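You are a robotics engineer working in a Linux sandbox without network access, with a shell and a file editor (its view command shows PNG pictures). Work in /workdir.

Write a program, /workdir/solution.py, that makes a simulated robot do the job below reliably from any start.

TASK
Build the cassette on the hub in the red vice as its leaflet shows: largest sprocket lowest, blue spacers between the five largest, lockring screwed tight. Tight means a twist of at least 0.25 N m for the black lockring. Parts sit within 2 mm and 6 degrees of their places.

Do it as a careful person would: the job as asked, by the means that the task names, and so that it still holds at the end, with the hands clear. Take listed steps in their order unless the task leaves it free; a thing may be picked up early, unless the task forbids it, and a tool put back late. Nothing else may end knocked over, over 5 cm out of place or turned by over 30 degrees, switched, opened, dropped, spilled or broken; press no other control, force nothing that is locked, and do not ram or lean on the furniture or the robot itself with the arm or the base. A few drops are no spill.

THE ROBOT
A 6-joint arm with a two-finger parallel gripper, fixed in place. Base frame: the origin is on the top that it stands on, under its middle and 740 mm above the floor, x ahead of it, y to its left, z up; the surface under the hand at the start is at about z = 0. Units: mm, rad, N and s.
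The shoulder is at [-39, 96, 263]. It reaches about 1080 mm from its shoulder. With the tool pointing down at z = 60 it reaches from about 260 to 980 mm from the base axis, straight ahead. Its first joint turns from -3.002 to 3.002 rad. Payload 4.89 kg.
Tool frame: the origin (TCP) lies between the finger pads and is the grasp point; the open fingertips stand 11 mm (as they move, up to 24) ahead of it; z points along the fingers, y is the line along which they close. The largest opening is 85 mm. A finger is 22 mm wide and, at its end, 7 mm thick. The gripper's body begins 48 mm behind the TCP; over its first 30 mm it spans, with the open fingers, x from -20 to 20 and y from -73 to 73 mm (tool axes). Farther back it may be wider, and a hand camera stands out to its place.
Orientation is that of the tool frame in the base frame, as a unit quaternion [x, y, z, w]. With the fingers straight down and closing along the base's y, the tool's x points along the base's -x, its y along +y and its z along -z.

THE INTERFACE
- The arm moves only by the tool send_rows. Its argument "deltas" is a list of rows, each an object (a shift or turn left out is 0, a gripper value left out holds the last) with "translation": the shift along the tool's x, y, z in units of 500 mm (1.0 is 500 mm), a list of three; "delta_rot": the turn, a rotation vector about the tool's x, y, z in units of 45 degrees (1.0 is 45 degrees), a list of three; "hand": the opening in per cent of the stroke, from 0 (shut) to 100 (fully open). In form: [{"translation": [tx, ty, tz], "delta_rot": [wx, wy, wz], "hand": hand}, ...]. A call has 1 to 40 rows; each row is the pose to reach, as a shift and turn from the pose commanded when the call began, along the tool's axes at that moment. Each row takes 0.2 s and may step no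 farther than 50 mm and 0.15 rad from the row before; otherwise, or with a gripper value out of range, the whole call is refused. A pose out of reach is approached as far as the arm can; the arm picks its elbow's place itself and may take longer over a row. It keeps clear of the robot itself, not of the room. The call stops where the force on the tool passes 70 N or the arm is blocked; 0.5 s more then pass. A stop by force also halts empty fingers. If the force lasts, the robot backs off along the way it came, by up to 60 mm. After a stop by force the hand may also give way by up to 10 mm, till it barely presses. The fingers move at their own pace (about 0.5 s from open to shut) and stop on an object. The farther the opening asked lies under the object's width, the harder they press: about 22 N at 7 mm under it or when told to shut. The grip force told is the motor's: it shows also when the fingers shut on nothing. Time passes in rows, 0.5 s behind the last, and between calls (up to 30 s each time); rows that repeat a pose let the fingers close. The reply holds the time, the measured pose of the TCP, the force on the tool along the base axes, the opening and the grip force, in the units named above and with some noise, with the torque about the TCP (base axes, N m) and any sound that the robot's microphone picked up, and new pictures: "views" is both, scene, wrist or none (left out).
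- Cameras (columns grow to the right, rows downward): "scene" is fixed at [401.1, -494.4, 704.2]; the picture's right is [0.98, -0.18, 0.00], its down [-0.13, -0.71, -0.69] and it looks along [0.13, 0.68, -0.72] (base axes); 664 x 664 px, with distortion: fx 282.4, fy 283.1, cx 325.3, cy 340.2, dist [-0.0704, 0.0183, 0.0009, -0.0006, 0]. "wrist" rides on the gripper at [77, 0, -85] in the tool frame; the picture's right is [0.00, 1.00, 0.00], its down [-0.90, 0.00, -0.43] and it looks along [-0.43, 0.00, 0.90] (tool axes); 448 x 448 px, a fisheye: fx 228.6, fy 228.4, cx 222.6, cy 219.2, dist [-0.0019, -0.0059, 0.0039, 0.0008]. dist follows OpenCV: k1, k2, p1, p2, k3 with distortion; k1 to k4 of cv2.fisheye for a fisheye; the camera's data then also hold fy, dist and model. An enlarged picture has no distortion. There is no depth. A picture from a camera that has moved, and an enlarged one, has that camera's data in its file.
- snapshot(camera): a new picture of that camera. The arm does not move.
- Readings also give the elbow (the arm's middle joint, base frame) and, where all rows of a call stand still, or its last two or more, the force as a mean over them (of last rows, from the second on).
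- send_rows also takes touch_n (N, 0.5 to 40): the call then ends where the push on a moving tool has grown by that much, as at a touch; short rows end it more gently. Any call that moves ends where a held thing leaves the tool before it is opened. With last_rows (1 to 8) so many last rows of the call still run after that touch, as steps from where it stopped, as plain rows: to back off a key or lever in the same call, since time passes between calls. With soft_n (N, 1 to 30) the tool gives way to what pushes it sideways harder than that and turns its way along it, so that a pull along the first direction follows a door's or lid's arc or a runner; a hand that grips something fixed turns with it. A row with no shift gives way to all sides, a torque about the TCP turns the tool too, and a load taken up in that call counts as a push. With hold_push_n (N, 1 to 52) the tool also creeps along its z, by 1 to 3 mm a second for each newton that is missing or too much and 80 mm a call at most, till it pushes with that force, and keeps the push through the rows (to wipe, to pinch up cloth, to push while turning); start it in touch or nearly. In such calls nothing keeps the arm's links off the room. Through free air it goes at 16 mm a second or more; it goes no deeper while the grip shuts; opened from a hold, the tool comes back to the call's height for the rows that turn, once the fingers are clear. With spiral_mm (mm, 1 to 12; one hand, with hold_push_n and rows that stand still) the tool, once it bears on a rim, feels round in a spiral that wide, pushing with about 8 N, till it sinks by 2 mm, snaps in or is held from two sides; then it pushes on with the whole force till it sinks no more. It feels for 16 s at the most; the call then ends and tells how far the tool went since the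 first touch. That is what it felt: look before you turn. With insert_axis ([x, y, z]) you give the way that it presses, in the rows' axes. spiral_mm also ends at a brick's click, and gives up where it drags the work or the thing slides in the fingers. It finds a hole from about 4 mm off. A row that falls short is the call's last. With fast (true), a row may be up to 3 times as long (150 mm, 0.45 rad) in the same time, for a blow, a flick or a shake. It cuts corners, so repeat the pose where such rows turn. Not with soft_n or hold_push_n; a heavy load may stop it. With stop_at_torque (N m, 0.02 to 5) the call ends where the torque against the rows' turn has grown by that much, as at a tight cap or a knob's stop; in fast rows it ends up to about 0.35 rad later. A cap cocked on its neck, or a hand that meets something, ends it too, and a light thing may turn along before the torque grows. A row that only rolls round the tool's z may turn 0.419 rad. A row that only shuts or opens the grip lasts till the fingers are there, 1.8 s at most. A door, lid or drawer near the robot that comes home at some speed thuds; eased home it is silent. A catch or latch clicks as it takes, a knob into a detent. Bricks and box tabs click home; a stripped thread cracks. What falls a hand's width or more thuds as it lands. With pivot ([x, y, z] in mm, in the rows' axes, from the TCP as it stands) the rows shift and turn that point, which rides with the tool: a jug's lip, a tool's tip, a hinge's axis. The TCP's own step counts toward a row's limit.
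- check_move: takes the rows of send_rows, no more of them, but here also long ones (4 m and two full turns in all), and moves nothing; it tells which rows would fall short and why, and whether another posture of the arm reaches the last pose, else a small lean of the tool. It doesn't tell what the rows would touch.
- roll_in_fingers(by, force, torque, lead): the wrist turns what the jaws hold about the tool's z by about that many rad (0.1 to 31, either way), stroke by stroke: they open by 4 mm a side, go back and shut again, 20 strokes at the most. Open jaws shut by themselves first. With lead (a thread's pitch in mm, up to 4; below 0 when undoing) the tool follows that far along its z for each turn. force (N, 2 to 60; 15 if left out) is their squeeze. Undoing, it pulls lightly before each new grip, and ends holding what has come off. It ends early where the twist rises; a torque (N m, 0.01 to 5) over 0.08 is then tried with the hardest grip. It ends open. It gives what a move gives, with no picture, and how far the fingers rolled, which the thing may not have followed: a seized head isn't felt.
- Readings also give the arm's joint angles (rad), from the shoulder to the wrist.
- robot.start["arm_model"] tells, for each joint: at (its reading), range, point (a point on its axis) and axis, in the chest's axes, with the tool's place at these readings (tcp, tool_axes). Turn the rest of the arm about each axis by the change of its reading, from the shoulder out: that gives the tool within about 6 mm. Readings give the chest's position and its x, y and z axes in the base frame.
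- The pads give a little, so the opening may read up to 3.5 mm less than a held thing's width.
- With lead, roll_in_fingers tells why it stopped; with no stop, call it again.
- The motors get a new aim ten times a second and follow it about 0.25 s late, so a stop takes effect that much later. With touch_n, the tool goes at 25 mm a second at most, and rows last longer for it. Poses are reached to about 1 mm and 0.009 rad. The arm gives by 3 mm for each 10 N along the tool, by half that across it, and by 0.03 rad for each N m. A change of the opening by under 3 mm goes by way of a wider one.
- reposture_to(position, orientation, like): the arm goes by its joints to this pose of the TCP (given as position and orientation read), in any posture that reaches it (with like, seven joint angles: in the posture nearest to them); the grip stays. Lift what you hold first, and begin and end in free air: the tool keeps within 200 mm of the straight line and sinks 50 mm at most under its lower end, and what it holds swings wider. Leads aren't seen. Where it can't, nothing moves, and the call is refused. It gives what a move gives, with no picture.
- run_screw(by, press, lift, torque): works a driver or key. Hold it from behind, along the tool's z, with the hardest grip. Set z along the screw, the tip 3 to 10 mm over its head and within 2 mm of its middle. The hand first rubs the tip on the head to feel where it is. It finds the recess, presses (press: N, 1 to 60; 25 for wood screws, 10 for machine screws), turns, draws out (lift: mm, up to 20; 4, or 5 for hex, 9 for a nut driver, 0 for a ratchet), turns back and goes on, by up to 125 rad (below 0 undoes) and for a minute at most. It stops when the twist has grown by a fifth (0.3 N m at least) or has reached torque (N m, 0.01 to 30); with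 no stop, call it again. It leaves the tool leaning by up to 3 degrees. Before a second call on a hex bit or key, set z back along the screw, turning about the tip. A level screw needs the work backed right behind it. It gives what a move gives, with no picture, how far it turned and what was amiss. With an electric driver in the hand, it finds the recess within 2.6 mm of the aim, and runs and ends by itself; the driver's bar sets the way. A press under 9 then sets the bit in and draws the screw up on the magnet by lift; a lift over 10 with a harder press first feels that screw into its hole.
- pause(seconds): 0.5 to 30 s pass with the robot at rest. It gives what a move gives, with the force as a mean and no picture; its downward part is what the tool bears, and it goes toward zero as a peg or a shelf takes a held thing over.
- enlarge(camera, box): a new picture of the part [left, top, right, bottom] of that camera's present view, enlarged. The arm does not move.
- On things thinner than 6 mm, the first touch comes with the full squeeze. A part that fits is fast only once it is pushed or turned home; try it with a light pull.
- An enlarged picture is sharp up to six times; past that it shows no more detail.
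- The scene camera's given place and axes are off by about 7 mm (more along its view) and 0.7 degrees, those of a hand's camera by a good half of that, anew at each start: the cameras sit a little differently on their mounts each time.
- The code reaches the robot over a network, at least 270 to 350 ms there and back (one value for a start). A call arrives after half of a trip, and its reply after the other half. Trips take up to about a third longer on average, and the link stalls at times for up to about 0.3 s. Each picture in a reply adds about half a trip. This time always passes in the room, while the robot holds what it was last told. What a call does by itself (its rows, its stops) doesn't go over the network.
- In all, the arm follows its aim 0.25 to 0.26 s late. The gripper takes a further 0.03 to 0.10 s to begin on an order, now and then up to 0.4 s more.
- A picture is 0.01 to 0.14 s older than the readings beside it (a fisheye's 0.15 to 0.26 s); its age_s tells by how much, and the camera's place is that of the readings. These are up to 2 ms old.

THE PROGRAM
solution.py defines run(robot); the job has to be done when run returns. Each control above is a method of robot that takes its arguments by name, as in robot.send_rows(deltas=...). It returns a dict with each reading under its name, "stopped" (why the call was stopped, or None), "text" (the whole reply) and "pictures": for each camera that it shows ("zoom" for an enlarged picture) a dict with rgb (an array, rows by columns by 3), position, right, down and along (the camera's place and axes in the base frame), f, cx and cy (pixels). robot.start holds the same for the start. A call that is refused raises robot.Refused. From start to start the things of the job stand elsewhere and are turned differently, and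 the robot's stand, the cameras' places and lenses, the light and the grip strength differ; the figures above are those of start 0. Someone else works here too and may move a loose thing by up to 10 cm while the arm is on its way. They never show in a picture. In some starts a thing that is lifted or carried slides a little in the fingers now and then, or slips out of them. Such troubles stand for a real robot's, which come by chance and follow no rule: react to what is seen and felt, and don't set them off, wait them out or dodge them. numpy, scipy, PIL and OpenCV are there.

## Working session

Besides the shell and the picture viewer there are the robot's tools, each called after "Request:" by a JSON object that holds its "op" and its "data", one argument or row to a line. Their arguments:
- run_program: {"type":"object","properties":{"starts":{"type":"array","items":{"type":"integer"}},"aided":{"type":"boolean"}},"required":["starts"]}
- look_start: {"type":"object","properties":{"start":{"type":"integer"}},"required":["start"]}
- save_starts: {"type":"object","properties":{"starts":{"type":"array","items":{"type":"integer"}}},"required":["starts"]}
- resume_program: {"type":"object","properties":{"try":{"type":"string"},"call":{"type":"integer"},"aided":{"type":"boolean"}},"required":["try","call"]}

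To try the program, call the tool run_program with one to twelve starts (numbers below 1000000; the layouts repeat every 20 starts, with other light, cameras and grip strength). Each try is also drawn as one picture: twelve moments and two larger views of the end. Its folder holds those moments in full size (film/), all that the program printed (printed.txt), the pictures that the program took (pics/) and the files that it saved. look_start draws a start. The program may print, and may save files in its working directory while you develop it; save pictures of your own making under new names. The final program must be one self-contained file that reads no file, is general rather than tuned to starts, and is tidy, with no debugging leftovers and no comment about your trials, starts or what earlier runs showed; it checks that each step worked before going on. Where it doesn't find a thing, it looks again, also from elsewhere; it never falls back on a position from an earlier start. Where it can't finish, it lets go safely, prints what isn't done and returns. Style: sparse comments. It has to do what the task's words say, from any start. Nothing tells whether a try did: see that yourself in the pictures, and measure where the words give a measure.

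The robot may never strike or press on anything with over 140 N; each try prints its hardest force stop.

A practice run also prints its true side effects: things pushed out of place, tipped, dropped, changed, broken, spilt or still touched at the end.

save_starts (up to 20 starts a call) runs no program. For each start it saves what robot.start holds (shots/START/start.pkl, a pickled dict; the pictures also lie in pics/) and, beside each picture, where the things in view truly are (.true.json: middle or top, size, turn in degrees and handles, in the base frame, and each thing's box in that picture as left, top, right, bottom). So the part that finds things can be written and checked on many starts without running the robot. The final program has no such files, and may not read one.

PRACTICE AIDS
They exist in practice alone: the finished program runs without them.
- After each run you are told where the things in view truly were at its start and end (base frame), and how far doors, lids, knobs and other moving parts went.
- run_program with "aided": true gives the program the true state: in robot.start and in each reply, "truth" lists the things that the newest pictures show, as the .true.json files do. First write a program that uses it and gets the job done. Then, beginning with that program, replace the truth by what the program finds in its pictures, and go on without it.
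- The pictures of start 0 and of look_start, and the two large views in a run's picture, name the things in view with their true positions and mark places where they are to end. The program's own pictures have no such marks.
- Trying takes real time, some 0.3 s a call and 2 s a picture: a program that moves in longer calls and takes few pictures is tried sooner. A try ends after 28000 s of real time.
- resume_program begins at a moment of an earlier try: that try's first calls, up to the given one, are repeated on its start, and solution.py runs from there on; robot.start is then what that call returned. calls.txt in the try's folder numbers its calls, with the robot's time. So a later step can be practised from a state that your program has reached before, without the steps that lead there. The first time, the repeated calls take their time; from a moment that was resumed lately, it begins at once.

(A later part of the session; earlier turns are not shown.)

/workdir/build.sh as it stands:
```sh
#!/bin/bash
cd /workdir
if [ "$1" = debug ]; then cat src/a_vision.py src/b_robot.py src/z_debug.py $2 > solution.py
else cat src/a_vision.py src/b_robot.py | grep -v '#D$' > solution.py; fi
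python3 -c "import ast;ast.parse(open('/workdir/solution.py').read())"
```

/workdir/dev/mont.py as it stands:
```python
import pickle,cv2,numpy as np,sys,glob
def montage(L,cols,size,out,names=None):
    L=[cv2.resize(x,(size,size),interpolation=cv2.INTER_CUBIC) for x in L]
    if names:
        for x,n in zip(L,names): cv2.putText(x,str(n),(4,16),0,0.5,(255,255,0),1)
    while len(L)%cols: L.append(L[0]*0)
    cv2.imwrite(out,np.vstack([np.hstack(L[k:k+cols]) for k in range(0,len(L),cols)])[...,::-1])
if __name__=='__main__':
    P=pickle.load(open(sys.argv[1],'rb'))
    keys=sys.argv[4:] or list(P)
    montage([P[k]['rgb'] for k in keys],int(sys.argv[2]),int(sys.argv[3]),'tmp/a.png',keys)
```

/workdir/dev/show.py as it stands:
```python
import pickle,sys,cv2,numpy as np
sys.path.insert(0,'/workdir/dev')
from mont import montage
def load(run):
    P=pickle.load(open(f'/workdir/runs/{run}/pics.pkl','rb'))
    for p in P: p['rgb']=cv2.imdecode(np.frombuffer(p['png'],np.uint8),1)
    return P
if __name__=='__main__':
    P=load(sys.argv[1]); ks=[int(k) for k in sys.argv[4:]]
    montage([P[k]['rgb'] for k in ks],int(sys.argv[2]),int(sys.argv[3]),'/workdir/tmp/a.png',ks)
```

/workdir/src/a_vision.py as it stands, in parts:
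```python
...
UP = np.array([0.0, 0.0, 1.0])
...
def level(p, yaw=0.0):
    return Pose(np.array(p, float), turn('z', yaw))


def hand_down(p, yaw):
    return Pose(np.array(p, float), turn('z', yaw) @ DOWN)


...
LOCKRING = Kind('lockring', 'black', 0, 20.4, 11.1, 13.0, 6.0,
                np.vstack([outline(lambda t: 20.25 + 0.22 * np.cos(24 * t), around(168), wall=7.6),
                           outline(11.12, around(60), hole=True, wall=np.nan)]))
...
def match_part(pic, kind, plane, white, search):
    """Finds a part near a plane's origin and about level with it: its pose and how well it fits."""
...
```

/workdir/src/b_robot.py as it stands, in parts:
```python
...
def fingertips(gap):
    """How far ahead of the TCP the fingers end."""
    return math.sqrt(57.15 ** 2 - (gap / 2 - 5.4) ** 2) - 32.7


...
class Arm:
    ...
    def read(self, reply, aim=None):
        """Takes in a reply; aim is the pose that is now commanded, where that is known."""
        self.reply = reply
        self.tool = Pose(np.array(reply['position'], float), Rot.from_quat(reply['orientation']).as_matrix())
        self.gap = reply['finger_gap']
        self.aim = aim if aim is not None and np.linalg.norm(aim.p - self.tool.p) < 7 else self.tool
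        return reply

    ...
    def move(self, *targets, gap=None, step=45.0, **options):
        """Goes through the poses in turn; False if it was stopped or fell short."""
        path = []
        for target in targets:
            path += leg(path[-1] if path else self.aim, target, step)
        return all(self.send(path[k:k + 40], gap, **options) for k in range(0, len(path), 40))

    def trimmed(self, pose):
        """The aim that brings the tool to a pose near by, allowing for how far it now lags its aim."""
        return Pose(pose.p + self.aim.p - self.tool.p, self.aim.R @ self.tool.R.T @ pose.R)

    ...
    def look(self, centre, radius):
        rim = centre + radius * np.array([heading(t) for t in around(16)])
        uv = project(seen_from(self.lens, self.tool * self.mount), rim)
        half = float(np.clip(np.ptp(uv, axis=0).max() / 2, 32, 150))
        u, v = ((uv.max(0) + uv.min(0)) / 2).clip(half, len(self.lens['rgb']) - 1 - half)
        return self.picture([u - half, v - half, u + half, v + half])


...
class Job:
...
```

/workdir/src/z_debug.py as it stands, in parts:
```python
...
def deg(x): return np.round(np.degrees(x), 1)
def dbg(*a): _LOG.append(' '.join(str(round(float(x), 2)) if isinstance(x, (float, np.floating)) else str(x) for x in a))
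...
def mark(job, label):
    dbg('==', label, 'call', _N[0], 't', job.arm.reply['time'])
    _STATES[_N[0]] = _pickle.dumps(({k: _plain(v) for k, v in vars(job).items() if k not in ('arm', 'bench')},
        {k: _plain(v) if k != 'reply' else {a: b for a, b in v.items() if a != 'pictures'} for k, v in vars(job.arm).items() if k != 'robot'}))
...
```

```bash
cd /workdir; sed -n '/^== 18/,$p' runs/013_start0/log.txt | cut -c1-220
```

```text
== 18-tooth sprocket call 33 t 43.4 [pic 13]
 inspect 18-tooth sprocket [422.01 171.63  14.73] -19.7 4.0 0.32 [pic 14]
 inspect 18-tooth sprocket [395.57  67.56  17.2 ] -13.4 0.7 0.92
 plan 76.6 rails 77.8 clear 100.0 [pic 15]
 again [396.43  67.56  16.36] -13.5 0.8 0.87
 gripped 74.1 73.99 21.8 [-0.03 -1.46 -0.09] [0.5, 0.1, 0.1] [pic 16]
 in hand [-1.3  -0.32  7.06] tilt 0.5 dyaw 0.1 0.88 74.1 [pic 17]
 in hand [-1.35 -0.27  7.06] tilt 0.2 dyaw -0.0 0.92 74.1
 off [1.19 0.7  6.12] -0.0 0.2
   stopped: stopped in row 6: the force on the tool changed by as much as was asked; the commanded pose now lies on the row's line, as far alo [648.8 256.  156.9] [0.9, 0.0, 0.2]
 lowered: under-top -0.11 under-seat 29.29 xy [-1.22 -0.28  1.74] [0.9, 0.0, 0.2] [0.01, -0.02, -0.02]
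   stopped: stopped in row 10: it sank and bears again, or is held from two sides; the commanded pose is now the measured one [650.  256.  127.3] [-1.3, 0.2, -0.6]
 felt: under-top -29.72 under-seat -0.32 xy [ -0.04  -0.32 -27.87] [-1.3, 0.2, -0.6] [0.0, -0.02, -0.04] [pic 18]
 in hand [-1.36 -0.28  7.09] tilt 0.0 dyaw 0.0 0.66 74.1 [pic 19]
 seated [ 0.25  0.03 -0.39] 0.0 0.2 0.7
== spacer call 56 t 85.0 [pic 20]
 inspect spacer [789.64 267.43  19.82] 4.2 0.3 0.95
 plan 86.8 rails 86.8 clear 30.98 [pic 21]
 again [789.33 267.57  18.04] 4.1 0.3 0.74
 gripped 42.3 41.56 21.8 [-0.43  0.63  1.02] [0.4, 0.0, 0.1] [pic 22]
 in hand [ 0.22 -0.22 16.35] tilt 0.3 dyaw 0.0 0.6 42.3 [pic 23]
 in hand [ 0.3  -0.2  16.23] tilt 0.4 dyaw -0.0 0.66 42.3
 off [0.52 0.06 5.43] -0.0 0.4
   stopped: stopped in row 22: the force on the tool changed by as much as was asked; the commanded pose now lies on the row's line, as far al [649.7 258.1 142.3] [0.9, -0.6, 0.8]
 lowered: under-top -25.19 under-seat 2.36 xy [ -0.65   0.11 -22.04] [0.9, -0.6, 0.8] [0.0, 0.01, -0.03] [pic 24]
 in hand [ 0.43 -0.16 16.15] tilt 0.8 dyaw 0.0 0.43 42.3 [pic 25]
 seated [0.51 0.11 0.5 ] 1.2 5.1 0.66
== 17-tooth sprocket call 76 t 117.0 [pic 26]
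 inspect 17-tooth sprocket [445.83 270.23  15.82] -23.5 2.3 0.32 [pic 27]
 inspect 17-tooth sprocket [419.84 169.47  17.48] -13.4 0.8 0.95
 plan 76.6 rails 76.8 clear 100.0 [pic 28]
 again [420.5  169.59  16.18] -13.5 0.7 0.93
 gripped 69.8 69.9 21.9 [0.6  0.11 0.1 ] [0.1, -0.2, -0.8] [pic 29]
 in hand [ 0.13 -0.31  8.54] tilt 0.7 dyaw 0.0 0.89 69.8 [pic 30]
 in hand [ 0.15 -0.29  8.47] tilt 0.1 dyaw 0.0 0.91 69.8
 off [0.7  0.61 5.84] 0.1 0.1
   stopped: stopped in row 20: the force on the tool changed by as much as was asked; the commanded pose now lies on the row's line, as far al [650.1 256.8 136.2] [-0.3, 0.2, 0.3]
 lowered: under-top -22.23 under-seat 2.17 xy [  0.04  -0.97 -20.38] [-0.3, 0.2, 0.3] [-0.02, -0.02, 0.02] [pic 31]
 in hand [ 0.19 -0.3   8.43] tilt 0.3 dyaw -0.0 0.63 69.8 [pic 32]
 seated [ 0.04 -0.4  -0.51] -0.0 0.1 0.67
== spacer call 98 t 151.5 [pic 33]
 inspect spacer [869.83 193.45  18.56] 0.6 0.8 0.81
 plan 86.7 rails 86.7 clear 100.0 [pic 34]
 again [870.32 193.08  17.71] 0.6 0.4 0.72
 gripped 41.9 41.56 21.1 [-0.72  0.22 -1.35] [0.1, 0.0, -0.1] [pic 35]
 in hand [ 0.04 -0.23 13.37] tilt 0.5 dyaw 0.0 0.61 41.9 [pic 36]
 in hand [ 0.14 -0.18 13.23] tilt 0.6 dyaw -0.0 0.65 41.9
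 off [0.17 0.27 6.77] 0.1 0.6
   stopped: stopped in row 18: the force on the tool changed by as much as was asked; the commanded pose now lies on the row's line, as far al [650.  257.6 147.2] [0.3, 0.9, 1.6]
 lowered: under-top -17.29 under-seat 5.26 xy [ -0.43  -0.21 -14.14] [0.3, 0.9, 1.6] [-0.03, 0.01, 0.0] [pic 37]
 in hand [ 0.18 -0.18 13.33] tilt 0.6 dyaw 0.0 0.48 41.9 [pic 38]
 seated [ 0.06 -0.13  0.56] 14.4 4.6 0.66
== 16-tooth sprocket call 118 t 185.2 [pic 39]
 inspect 16-tooth sprocket [495.92  44.38  13.61] -25.2 3.4 0.29 [pic 40]
 inspect 16-tooth sprocket [443.8  270.17  17.65] -13.4 0.9 0.94
 plan 76.6 rails 76.6 clear 94.28 [pic 41]
 again [444.27 269.7   16.42] -13.5 0.8 0.93
 gripped 65.8 65.81 22.4 [0.33 0.2  0.59] [0.3, -0.6, 0.6] [pic 42]
 in hand [ 0.01 -0.29 10.43] tilt 0.6 dyaw -0.0 0.86 65.8 [pic 43]
 in hand [ 0.   -0.3  10.43] tilt 0.0 dyaw 0.1 0.92 65.8
 off [-0.4  -0.36  4.14] -0.5 0.0
   stopped: stopped in row 6: the force on the tool changed by as much as was asked; the commanded pose now lies on the row's line, as far alo [650.1 258.5 159.1] [0.2, 0.3, -0.4]
 lowered: under-top -1.29 under-seat 18.11 xy [0.07 0.87 0.56] [0.2, 0.3, -0.4] [0.01, -0.01, 0.01]
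   stopped: stopped in row 10: it sank and bears again, or is held from two sides; the commanded pose is now the measured one [649.9 257.1 142.3] [1.5, -0.1, 1.1]
 felt: under-top -18.09 under-seat 1.31 xy [ -0.13  -0.5  -16.24] [1.5, -0.1, 1.1] [-0.02, 0.02, 0.0] [pic 44]
 in hand [-0.78 -0.36 10.66] tilt 1.3 dyaw 0.5 0.31 65.8 [pic 45]
 seated [-0.08 -0.48 -0.33] -0.3 0.3 0.64
== spacer call 141 t 225.2 [pic 46]
 inspect spacer [865.75 118.41  18.21] 0.8 0.9 0.82
 plan 87.3 rails 87.3 clear 100.0 [pic 47]
 again [866.39 118.06  18.13] 0.8 0.3 0.71
 gripped 42.1 41.56 21.9 [-0.89 -1.26  1.03] [-0.2, 0.3, 0.6] [pic 48]
 in hand [-1.8  -0.24 14.64] tilt 0.1 dyaw -0.0 0.59 41.1 [pic 49]
 in hand [-1.7  -0.21 14.5 ] tilt 0.3 dyaw 0.0 0.6 41.1
 off [0.91 0.16 6.19] -0.1 0.3
   stopped: stopped in row 14: the force on the tool changed by as much as was asked; the commanded pose now lies on the row's line, as far al [648.1 256.7 151.8] [-0.1, 0.6, 0.0]
 lowered: under-top -13.97 under-seat 3.58 xy [ -0.64  -0.7  -10.82] [-0.1, 0.6, 0.0] [0.02, -0.03, -0.01] [pic 50]
 in hand [-1.88 -0.17 15.16] tilt 1.3 dyaw 0.0 0.42 41.1 [pic 51]
 seated [ 0.1  -0.17  1.06] 1.7 2.8 0.73
== 15-tooth sprocket call 161 t 257.9 [pic 52]
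 inspect 15-tooth sprocket [514.84 148.25  19.04] -160.6 8.3 0.31 [pic 53]
 inspect 15-tooth sprocket [492.8   44.53  17.81] -13.4 0.8 0.95
 plan 76.6 rails 77.6 clear 100.0 [pic 54]
 again [493.55  44.37  16.47] -13.5 0.7 0.91
 gripped 61.8 61.71 22.0 [-0.75  1.03  0.76] [-0.4, -0.1, 0.2] [pic 55]
 in hand [ 0.83 -0.3  11.32] tilt 0.8 dyaw -0.0 0.87 61.8 [pic 56]
 in hand [ 0.79 -0.3  11.36] tilt 0.5 dyaw 0.1 0.91 61.8
 off [0.85 0.06 4.36] 0.1 0.5
 lowered: under-top -13.31 under-seat 1.09 xy [ -0.31   0.05 -11.46] [0.5, -1.0, 2.2] [0.05, 0.03, 0.0] [pic 57]
 in hand [ 0.83 -0.27 11.26] tilt 0.1 dyaw -0.0 0.72 61.8 [pic 58]
 seated [ 0.04  0.32 -0.45] -0.0 0.2 0.66
== spacer call 183 t 292.0 [pic 59]
 inspect spacer [873.86 268.2   18.69] 0.2 1.3 0.77
 plan 87.0 rails 87.0 clear 100.0 [pic 60]
 again [874.48 267.95  18.16] -0.0 0.4 0.72
 gripped 42.1 41.56 21.8 [-0.18 -0.45  0.2 ] [-0.2, -0.6, 0.0] [pic 61]
 in hand [-1.73 -0.19 13.53] tilt 0.3 dyaw 0.0 0.62 41.7 [pic 62]
 in hand [-1.73 -0.19 13.58] tilt 0.3 dyaw -0.0 0.62 41.7
 off [0.35 1.58 6.05] 0.2 0.3
   stopped: stopped in row 9: the force on the tool changed by as much as was asked; the commanded pose now lies on the row's line, as far alo [647.7 256.8 159.7] [0.5, 0.9, 0.4]
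 lowered: under-top -5.14 under-seat 7.41 xy [-1.   -0.37 -1.99] [0.5, 0.9, 0.4] [-0.01, -0.01, 0.0] [pic 63]
 in hand [-1.72 -0.18 13.58] tilt 0.6 dyaw 0.0 0.59 41.7 [pic 64]
 seated [-0.11  0.05 -0.27] 3.2 1.5 0.82
== 14-tooth sprocket call 203 t 324.5 [pic 65]
 inspect 14-tooth sprocket [781.43 133.7   17.92] -3.1 15.4 0.0 [pic 66]
 inspect 14-tooth sprocket [543.92 247.73  16.99] -24.8 3.8 0.31 [pic 67]
 inspect 14-tooth sprocket [517.1  146.66  17.66] -13.4 0.9 0.94
 plan 76.6 rails 77.0 clear 80.47 [pic 68]
 again [517.94 146.46  16.69] -13.4 0.8 0.92
 gripped 58.0 57.59 21.5 [ 1.26 -0.56  0.77] [0.8, -0.1, 0.6] [pic 69]
 in hand [-0.3  -0.29 12.24] tilt 1.4 dyaw 0.0 0.86 58.0 [pic 70]
 in hand [-0.29 -0.26 12.16] tilt 0.3 dyaw -0.0 0.9 58.0
 off [0.43 0.61 5.22] -0.2 0.3
   stopped: stopped in row 10: the force on the tool changed by as much as was asked; the commanded pose now lies on the row's line, as far al [649.9 256.7 154.2] [1.8, 0.3, 1.2]
 lowered: under-top -7.93 under-seat 1.47 xy [-0.49 -0.68 -6.08] [1.8, 0.3, 1.2] [0.0, -0.06, 0.03] [pic 71]
 in hand [-0.23 -0.27 12.1 ] tilt 2.1 dyaw -0.0 0.68 58.0 [pic 72]
 seated [-0.24  0.11 -0.87] -0.1 0.2 0.71
== 13-tooth sprocket call 227 t 360.0 [pic 73]
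 inspect 13-tooth sprocket [541.17 246.77  20.47] -13.4 1.0 0.97
 plan 408.9 rails 76.6 clear 15.77 [pic 74]
 again [541.21 246.37  19.74] -13.5 2.0 0.56
 gripped 53.6 53.47 22.3 [0.19 0.63 0.55] [0.7, -0.6, 0.2] [pic 75]
 in hand [ 0.35 -0.13 13.6 ] tilt 1.7 dyaw 0.4 0.88 53.6 [pic 76]
 in hand [ 0.38 -0.15 13.53] tilt 0.2 dyaw -0.0 0.91 53.6
 off [-0.82 -0.15  7.74] -0.2 0.2
   stopped: stopped in row 4: the force on the tool changed by as much as was asked; the commanded pose now lies on the row's line, as far alo [651.1 256.6 166.6] [0.3, -1.0, 0.5]
 lowered: under-top -0.04 under-seat 7.51 xy [ 0.69 -1.4   4.96] [0.3, -1.0, 0.5] [0.02, 0.01, -0.02]
   stopped: stopped in row 10: it sank and bears again, or is held from two sides; the commanded pose is now the measured one [650.4 257.4 159.6] [-0.8, 0.2, 1.8]
 felt: under-top -7.04 under-seat 0.51 xy [-0.01 -0.6  -2.04] [-0.8, 0.2, 1.8] [0.0, -0.06, 0.01] [pic 77]
 in hand [ 0.46 -0.15 13.41] tilt 0.6 dyaw 0.0 0.73 53.6 [pic 78]
 seated [ 0.25 -0.3  -0.4 ] 0.3 0.5 0.85
== 12-tooth sprocket call 248 t 392.8 [pic 79]
 inspect 12-tooth sprocket [790.34 266.67  18.6 ] 0.0 0.0 0.0 [pic 80]
 inspect 12-tooth sprocket [781.08 133.1   21.  ] -3.2 0.9 0.96
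 plan 86.8 rails 87.8 clear 80.68 [pic 81]
 again [781.86 132.47  19.75] -3.3 2.6 0.58
 gripped 50.0 49.33 21.6 [-0.76 -0.07  0.54] [0.5, 0.3, -1.0] [pic 82]
 in hand [-0.41 -0.26 17.14] tilt 1.9 dyaw 0.1 0.9 50.0 [pic 83]
 in hand [-0.36 -0.23 16.95] tilt 0.3 dyaw -0.0 0.93 50.0
 off [ 0.77 -1.46  7.72] 0.1 0.3
 lowered: under-top -2.94 under-seat -0.39 xy [-0.39 -0.26  2.06] [-1.0, 0.7, 0.4] [0.03, 0.0, -0.03] [pic 84]
 in hand [-0.4  -0.24 16.8 ] tilt 3.1 dyaw -0.0 0.94 50.0 [pic 85]
 seated [-0.24  0.05 -0.59] -0.2 0.5 1.0
== lockring call 270 t 427.5 [pic 86]
 inspect lockring [755.52 384.99  14.49] 16.3 0.4 0.86
 plan 70.0 rails None clear 25.42 [pic 87]
 again [756.05 385.01  13.81] 16.4 1.4 0.73
 gripped 40.4 40.8 22.0 [-0.95  1.19  0.55] [0.3, -0.2, -0.1] [pic 88]
 in hand [ 0.91 -0.16 17.74] tilt 1.2 dyaw -0.0 0.67 39.3 [pic 89]
 in hand [ 0.94 -0.18 17.76] tilt 0.4 dyaw 0.0 0.63 39.3
 off [ 0.74 -1.34 15.58] 0.1 0.4
   stopped: stopped in row 5: the force on the tool changed by as much as was asked; the commanded pose now lies on the row's line, as far alo [651.1 258.4 178.7] [-0.6, -4.0, 1.3]
 lowered: under-top -0.16 under-seat 4.84 xy [ 0.12 -0.12 12.84] [-0.6, -4.0, 1.3] [-0.06, 0.0, 0.02]
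   stopped: stopped in row 10: it sank and bears again, or is held from two sides; the commanded pose is now the measured one [650.9 258.2 178.5] [0.1, 0.1, -0.7]
 felt: under-top -0.37 under-seat 4.63 xy [ 0.04 -0.18 12.63] [0.1, 0.1, -0.7] [0.0, -0.02, -0.05] [pic 90]
 in hand [ 1.03 -0.15 17.48] tilt 0.8 dyaw -0.0 0.56 39.3 [pic 91]
ring top [-0.06 -0.18 12.9 ]
== roll call 290 t 460.9
time: 512.2
position: [650.1, 257.5, 176.4]
orientation: [0.857, 0.515, -0.001, -0.002]
contact_force: [0.5, -0.6, -0.1]
mean force: [0.01, -0.02, -0.19]
torque: [0.0, -0.03, 0.0]
finger_gap: 60.2
grip_force: 0.1
joint angles: [0.201, 0.501, 0.0, 1.656, 2.154, 1.567, 2.258]
elbow: [259.9, 46.4, 635.4]
chest position: [-0.0, 0.0, 262.8]
chest axes: [[1.0, 0.0, 0.0], [0.0, 1.0, 0.0], [0.0, 0.0, 1.0]]
fingers rolled: 14.992
strokes: 6 [pic 92]
time: 574.0
position: [650.1, 257.6, 175.4]
orientation: [0.625, 0.781, 0.003, -0.008]
contact_force: [0.3, -0.5, 0.4]
mean force: [-0.07, -0.1, -0.12]
torque: [-0.01, 0.04, -0.02]
finger_gap: 59.6
grip_force: 0.0
joint angles: [0.195, 0.501, 0.0, 1.658, 2.154, 1.555, 1.545]
elbow: [258.9, 48.7, 640.0]
chest position: [-0.0, 0.0, 262.8]
chest axes: [[1.0, 0.0, 0.0], [0.0, 1.0, 0.0], [0.0, 0.0, 1.0]]
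fingers rolled: 14.992
strokes: 6 [pic 93]
time: 602.1
position: [650.8, 257.6, 180.9]
orientation: [-0.341, 0.94, 0.008, -0.001]
contact_force: [-0.7, 1.0, 0.2]
mean force: [0.3, -0.18, 1.06]
torque: [-0.12, -0.05, 0.07]
finger_gap: 9.8
grip_force: 22.0
joint angles: [0.195, 0.496, 0.0, 1.651, 2.142, 1.555, -0.501]
elbow: [256.1, 46.2, 637.4]
chest position: [-0.0, 0.0, 262.8]
chest axes: [[1.0, 0.0, 0.0], [0.0, 1.0, 0.0], [0.0, 0.0, 1.0]]
fingers rolled: 1.065
strokes: 2
stopped: the grip shut on nothing [pic 94]
   stopped: stopped in row 2: the held thing left the tool; the commanded pose is now the measured one [649.6 257.6 233.1] [0.0, 1.2, -0.4]
```

```bash
cd /workdir && python3 dev/show.py 013_start0 3 400 85 87 90 91 92 94; tail -9 runs/013_start0/calls.txt; nproc
```

```text
289 459.6 s enlarge
290 460.9 s send_rows
291 512.2 s roll_in_fingers
292 512.6 s enlarge
293 574.0 s roll_in_fingers
294 574.4 s enlarge
295 602.1 s roll_in_fingers
296 602.5 s enlarge
297 604.1 s send_rows
2
```

View /workdir/tmp/a.png

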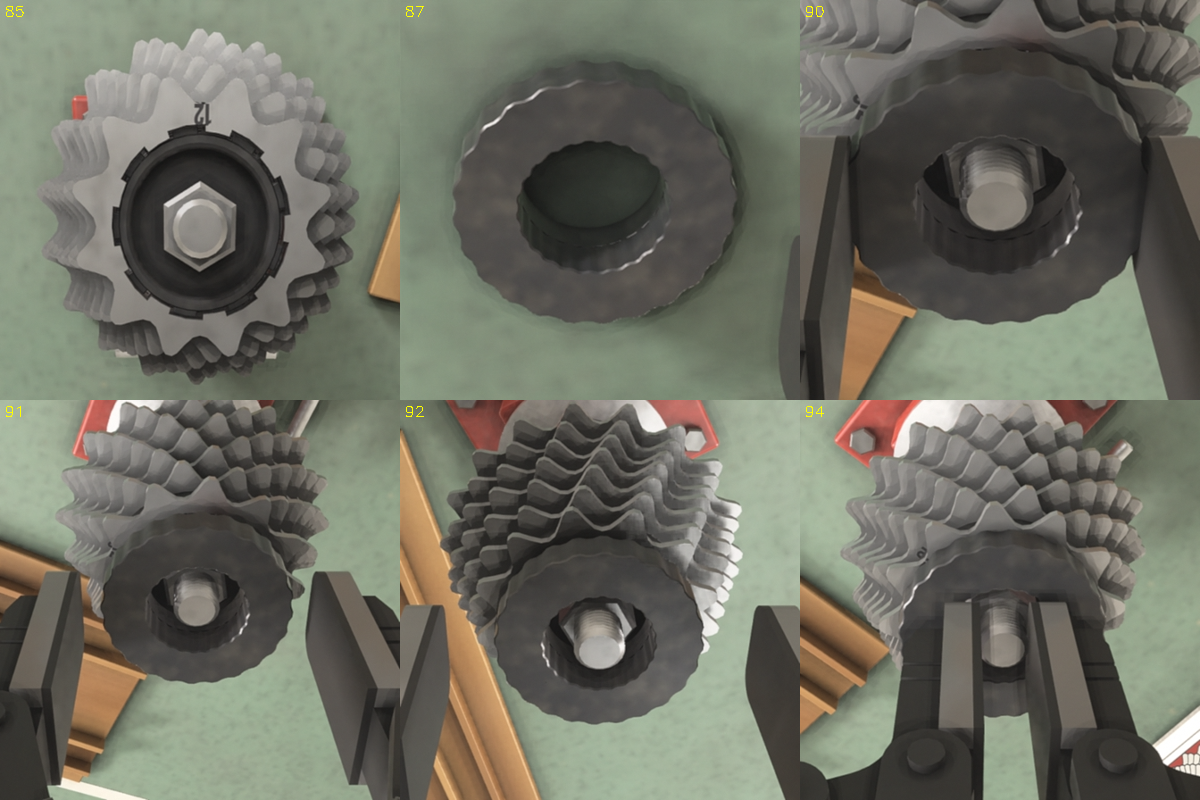

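```bash
cd /workdir && cat > tmp/x1.py <<'EOF'

RESUME = ('013_start0', 290)
def _run(robot):
    job = Job(robot); arm = job.arm
    ring = level(job.hub.p + 12.8 * UP)
    def measure():
        nonlocal ring
        pic = arm.look(ring.p, 30)
        ring, q = match_part(pic, LOCKRING, level(ring.p), job.white, 4)
        dbg('ring', ring.p - job.hub.p, deg(ring.tilt), q, 'tips below top', ring.p[2] - arm.tool.p[2] + fingertips(40.5))
    for k in range(8):
        measure()
        z = max(ring.p[2] - 6.0, job.hub.p[2] + 3.5)
        arm.move(arm.trimmed(hand_down([job.hub.p[0], job.hub.p[1], z + fingertips(LOCKRING.width)], arm.aim.yaw)), step=2, touch_n=5, gap=50)
        mark(job, 'roll')
        r = arm.read(robot.roll_in_fingers(by=6.28, force=15, torque=0.4, lead=1.06))
        dbg(' | '.join(l for l in r['text'].split('\n') if not l.startswith(('chest', 'elbow', 'orient'))))
        if r['stopped'] or 'stopped' in r['text']:
            dbg({k: v for k, v in r.items() if k not in ('text',)})
            break
    measure()
EOF
./build.sh debug tmp/x1.py
```

```text
(no output)
```

Request:
{"op": "resume_program", "data": {
  "try": "013_start0",
  "call": 290
}}

```text
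start 0: the program ran to its end; ended at 612 s after 16 calls; force stops 0; side effects: none; picture: runs/014_start0/film.png
truly, at the start (base frame, mm): eighteen-tooth sprocket middle [396.0, 68.0, 15.0], turned -13.0 degrees; sprocket spacer middle [789.0, 268.0, 15.0], turned -3.0 degrees; seventeen-tooth sprocket middle [420.0, 170.0, 15.0], turned -13.0 degrees; sprocket spacer middle [866.0, 119.0, 15.0], turned -3.0 degrees; sixteen-tooth sprocket middle [444.0, 270.0, 15.0], turned -13.0 degrees; sprocket spacer middle [870.0, 194.0, 15.0], turned -3.0 degrees; fifteen-tooth sprocket middle [493.0, 45.0, 15.0], turned -13.0 degrees; sprocket spacer middle [874.0, 268.0, 15.0], turned -3.0 degrees; fourteen-tooth sprocket middle [517.0, 147.0, 15.0], turned -13.0 degrees; thirteen-tooth sprocket middle [541.0, 247.0, 16.0], turned -13.0 degrees; twelve-tooth sprocket middle [781.0, 133.0, 16.0], turned -3.0 degrees; black lockring middle [755.0, 385.0, 7.0], turned 18.0 degrees; leaflet middle [75.0, 542.0, 133.0], turned 0.0 degrees; ball ring middle [280.0, 348.0, 8.0], turned 0.0 degrees; leaflet middle [551.0, 533.0, 133.0], turned 1.0 degrees; large ball cage middle [185.0, 383.0, 3.0], turned 0.0 degrees
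truly, at the end (base frame, mm): eighteen-tooth sprocket middle [650.0, 258.0, 119.0], turned 0.0 degrees; seventeen-tooth sprocket middle [650.0, 257.0, 124.0], turned 0.0 degrees; sixteen-tooth sprocket middle [650.0, 257.0, 129.0], turned 0.0 degrees; fifteen-tooth sprocket middle [650.0, 258.0, 134.0], turned 0.0 degrees; fourteen-tooth sprocket middle [650.0, 258.0, 139.0], turned 0.0 degrees; thirteen-tooth sprocket middle [650.0, 258.0, 142.0], turned 0.0 degrees; twelve-tooth sprocket middle [650.0, 258.0, 147.0], turned 0.0 degrees; black lockring middle [650.0, 258.0, 150.0], turned -173.0 degrees; spacer rest middle [827.0, 196.0, 7.0], turned -3.0 degrees; sprocket rest middle [469.0, 159.0, 7.0], turned -13.0 degrees; leaflet middle [551.0, 533.0, 133.0], turned 1.0 degrees; valve core box middle [985.0, 173.0, 12.0], turned -5.0 degrees; gear ring middle [280.0, 258.0, 15.0], turned 0.0 degrees; ball ring middle [280.0, 348.0, 8.0], turned 0.0 degrees; planet cage middle [280.0, 168.0, 14.0], turned 0.0 degrees; puncture kit middle [990.0, 73.0, 11.0], turned 86.0 degrees
```

```bash
cd /workdir; cat runs/014_start0/log.txt | cut -c1-900
```

```text
      [pic 0]
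ring [-0.33 -0.34 13.6 ] 1.4 0.74 tips below top 5.7
== roll call 292 t 462.6
time: 490.7 | position: [649.9, 257.8, 177.2] | contact_force: [-1.0, 0.1, 0.3] | mean force: [-0.07, -0.22, 0.03] | torque: [-0.03, 0.01, 0.01] | finger_gap: 59.9 | grip_force: 0.1 | joint angles: [0.206, 0.501, 0.0, 1.653, 2.149, 1.578, -0.166] | fingers rolled: 6.283 | strokes: 4 [pic 1]
ring [-0.14 -0.25 12.35] 1.3 0.74 tips below top 5.7
== roll call 295 t 492.3
time: 520.5 | position: [650.2, 257.6, 175.4] | contact_force: [-0.1, 0.6, -0.6] | mean force: [0.02, -0.11, 0.03] | torque: [0.01, 0.01, 0.01] | finger_gap: 60.0 | grip_force: 0.1 | joint angles: [0.204, 0.501, 0.0, 1.662, 2.166, 1.578, -0.168] | fingers rolled: 6.283 | strokes: 4 [pic 2]
ring [-0.2  -0.42 11.17] 1.5 0.73 tips below top 6.29
== roll call 298 t 522.6
time: 550.5 | position: [650.0, 257.4, 175.0] | contact_force: [-0.1, 0.8, 0.9] | mean force: [-0.16, 0.26, -0.16] | torque: [0.02, 0.03, 0.0] | finger_gap: 60.2 | grip_force: 0.0 | joint angles: [0.201, 0.503, 0.0, 1.656, 2.152, 1.567, -0.182] | fingers rolled: 6.283 | strokes: 4 [pic 3]
ring [-0.08 -0.34 10.15] 1.0 0.73 tips below top 5.75
== roll call 301 t 552.7
time: 581.0 | position: [650.5, 257.8, 173.7] | contact_force: [0.3, -0.1, -0.3] | mean force: [-0.08, -0.06, 0.02] | torque: [0.03, 0.02, -0.02] | finger_gap: 59.9 | grip_force: 0.2 | joint angles: [0.202, 0.506, 0.0, 1.656, 2.157, 1.573, -0.176] | fingers rolled: 6.283 | strokes: 4 [pic 4]
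ring [-0.29 -0.45  9.14] 0.4 0.67 tips below top 5.79
== roll call 304 t 582.7
time: 610.8 | position: [650.4, 257.9, 173.8] | contact_force: [0.1, -0.8, 0.2] | mean force: [-0.1, -0.26, 0.01] | torque: [0.01, 0.0, 0.04] | finger_gap: 59.4 | grip_force: 0.0 | joint angles: [0.206, 0.504, 0.0, 1.66, 2.164, 1.58, -0.098] | fingers rolled: 4.206 | strokes: 4 | stopped: the twist at the wrist rose to the torque asked for
{'stopped': 'the twist at the wrist rose to the torque asked for', 'time': 610.8, 'position': [650.4, 257.9, 173.8], 'orientation': [-0.151, 0.988, -0.005, 0.0], 'contact_force': [0.1, -0.8, 0.2], 'mean force': [-0.1, -0.26, 0.01], 'torque': [0.01, 0.0, 0.04], 'finger_gap': 59.4, 'grip_force': 0.0, 'joint angles': [0.206, 0.504, 0.0, 1.66, 2.164, 1.58, -0.098], 'elbow': [258.1, 48.4, 635.1], 'chest position': [-0.0, 0.0, 262.8], 'chest axes': [[1.0, 0.0, 0.0], [0.0, 1.0, 0.0], [0.0, 0.0, 1.0]], 'fingers rolled': 4.206, 'strokes': 4, 'pictures': {}} [pic 5]
ring [ 0.08 -0.21  8.8 ] 1.1 0.71 tips below top 5.55
```

```bash
cd /workdir
cat dev/t1.py | head -60; grep -n "def " dev/mont.py
```

```text
exec(open('src/a_vision.py').read())
import pickle,time
np.set_printoptions(suppress=True,linewidth=200,precision=2)
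ERR=pickle.load(open('tmp/err.pkl','rb'))
def corrected(pic,e):
    c=camera_of(pic); return seen_from(pic,c*Pose(e[:3],Rot.from_rotvec(e[3:6]).as_matrix()))
KN={'s17':STACK[2],'s16':STACK[4],'s15':STACK[6],'s14':STACK[8],'s13':STACK[9],'s12':STACK[10],'sp':SPACER,'lock':LOCKRING}
for s in ERR:
    P={k:corrected(p,ERR[s]) for k,p in pickle.load(open(f'runs/007_start{s}/P.pkl','rb')).items()}
    c=P['ov0']['tcp']*[1,1,0]
    white=white_point(*sample(P['ov0'],grid(level(c),300,2)))
    t=time.time()
    line=[]
    for k,kind in KN.items():
        tr=P[k]['true']; c0=np.array([*tr['centre'][:2],kind.rest])
        pose,q=match_part(P[k],kind,level(c0+[4,-3,0]),white,15)
        rd=rail_direction(P[k],pose,kind,white)
        line.append(f"{k} q{q:.2f} d{(pose.p-c0).round(1)} t{math.degrees(pose.tilt):.1f} y{math.degrees(wrap(pose.yaw-math.radians(tr['yaw']))) if kind.teeth else 0:.1f} r{'-' if rd is None else round(math.degrees(wrap(rd-math.radians(tr['yaw']+90),math.pi)))}")
    print(s,round(time.time()-t,1),' | '.join(line))
    print('   wrong kind', [round(match_part(P[k],KN[j],level([*P[k]['true']['centre'][:2],KN[j].rest]),white,15)[1],2) for k,j in [('s17','s16'),('s16','s17'),('s13','s12'),('s13','s14'),('s12','s13'),('s12','sp'),('s12','lock')]])
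    h=hub_top(P['hub0'],[*P['hub0']['position'][:2],147],70); print('   hub',h, math.degrees(vice_angle(P['hub0'],h,white)), math.degrees(vice_angle(P['hubt0'],h,white)))
    if s in (0,2,12):
      best={k:[] for k in KINDS}
      for n in ['ov00','ov01','ov10','ov11']:
        pts=grid(level([c[0],c[1],15]),480,1); col=colours(*sample(P[n],pts),white)
        for kind in KINDS: best[kind]+=peaks(ring_score(col[kind.colour],1,kind),pts,25,0.2,5)
      for kind in KINDS:
        o=[]
        for sc,p in sorted(best[kind],key=lambda r:-r[0]):
            if all(apart(p,q)>20 for _,q in o): o.append((sc,p))
        print('     ',kind.name[:8],[(round(sc,2),int(p[0]),int(p[1])) for sc,p in o[:5 if kind is SPACER else 3]])
2:def montage(L,cols,size,out,names=None):
```

```bash
cd /workdir && grep -n "^seen" runs/013_start0/log.txt | tail -1 | cut -c1-1500; grep -n "stopped" runs/013_start0/printed.txt | head; python3 - <<'EOF'
import json,glob
for s in range(20):
    t=json.load(open(glob.glob(f'/workdir/shots/{s}/pics/*scene.true.json')[0]))
    if s==0: print(type(t), str(t)[:600])
EOF
```

```text
20:seen [('black', 0.44, 936, 181, 20.4), ('black', 0.32, 1038, -40, 20.4), ('black', 0.31, 859, 117, 20.4), ('black', 0.31, 944, -29, 20.4), ('black', 0.3, 1012, -25, 20.4), ('grey', 0.94, 492, 43, 33.7), ('grey', 0.93, 782, 130, 28.9), ('grey', 0.56, 868, 112, 30.3), ('black', 0.45, 804, 556, 20.4), ('grey', 0.48, 790, 266, 25.3), ('blue', 0.99, 867, 117, 20.8), ('blue', 0.99, 871, 192, 20.8), ('blue', 0.97, 790, 267, 20.8), ('blue', 0.96, 875, 267, 20.8), ('black', 0.72, 756, 382, 20.4), ('black', 0.68, 198, 153, 20.4), ('black', 0.62, 269, 258, 20.4), ('black', 0.48, 348, 414, 20.4), ('black', 0.38, 298, 164, 20.4), ('black', 0.36, 294, 346, 20.4), ('black', 0.34, 275, 174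, 20.4), ('grey', 0.96, 541, 247, 28.5), ('grey', 0.96, 518, 146, 30.7), ('grey', 0.95, 444, 270, 34.8), ('grey', 0.95, 420, 169, 36.8), ('grey', 0.88, 396, 67, 39.6), ('grey', 0.62, 268, 259, 34.0)]
<class 'dict'> {'time_s': 0.0, 'things': [{'name': 'eighteen-tooth sprocket', 'centre': [396.0, 68.0, 15.0], 'size': [74.0, 73.0, 2.0], 'yaw': -13.0, 'tilt': 1, 'foot_top_z': [13.0, 16.0], 'box': [280, 359, 305, 378]}, {'name': 'sprocket spacer', 'centre': [789.0, 268.0, 15.0], 'size': [42.0, 40.0, 3.0], 'yaw': -3.0, 'tilt': 0, 'foot_top_z': [14.0, 17.0], 'box': [384, 308, 396, 316]}, {'name': 'seventeen-tooth sprocket', 'centre': [420.0, 170.0, 15.0], 'size': [70.0, 69.0, 2.0], 'yaw': -13.0, 'tilt': 1, 'foot_top_z': [13.0, 16.0], 'box': [286, 337, 307, 352]}, {'name': 'sprocket spacer', 'centre': [866.0, 11
```

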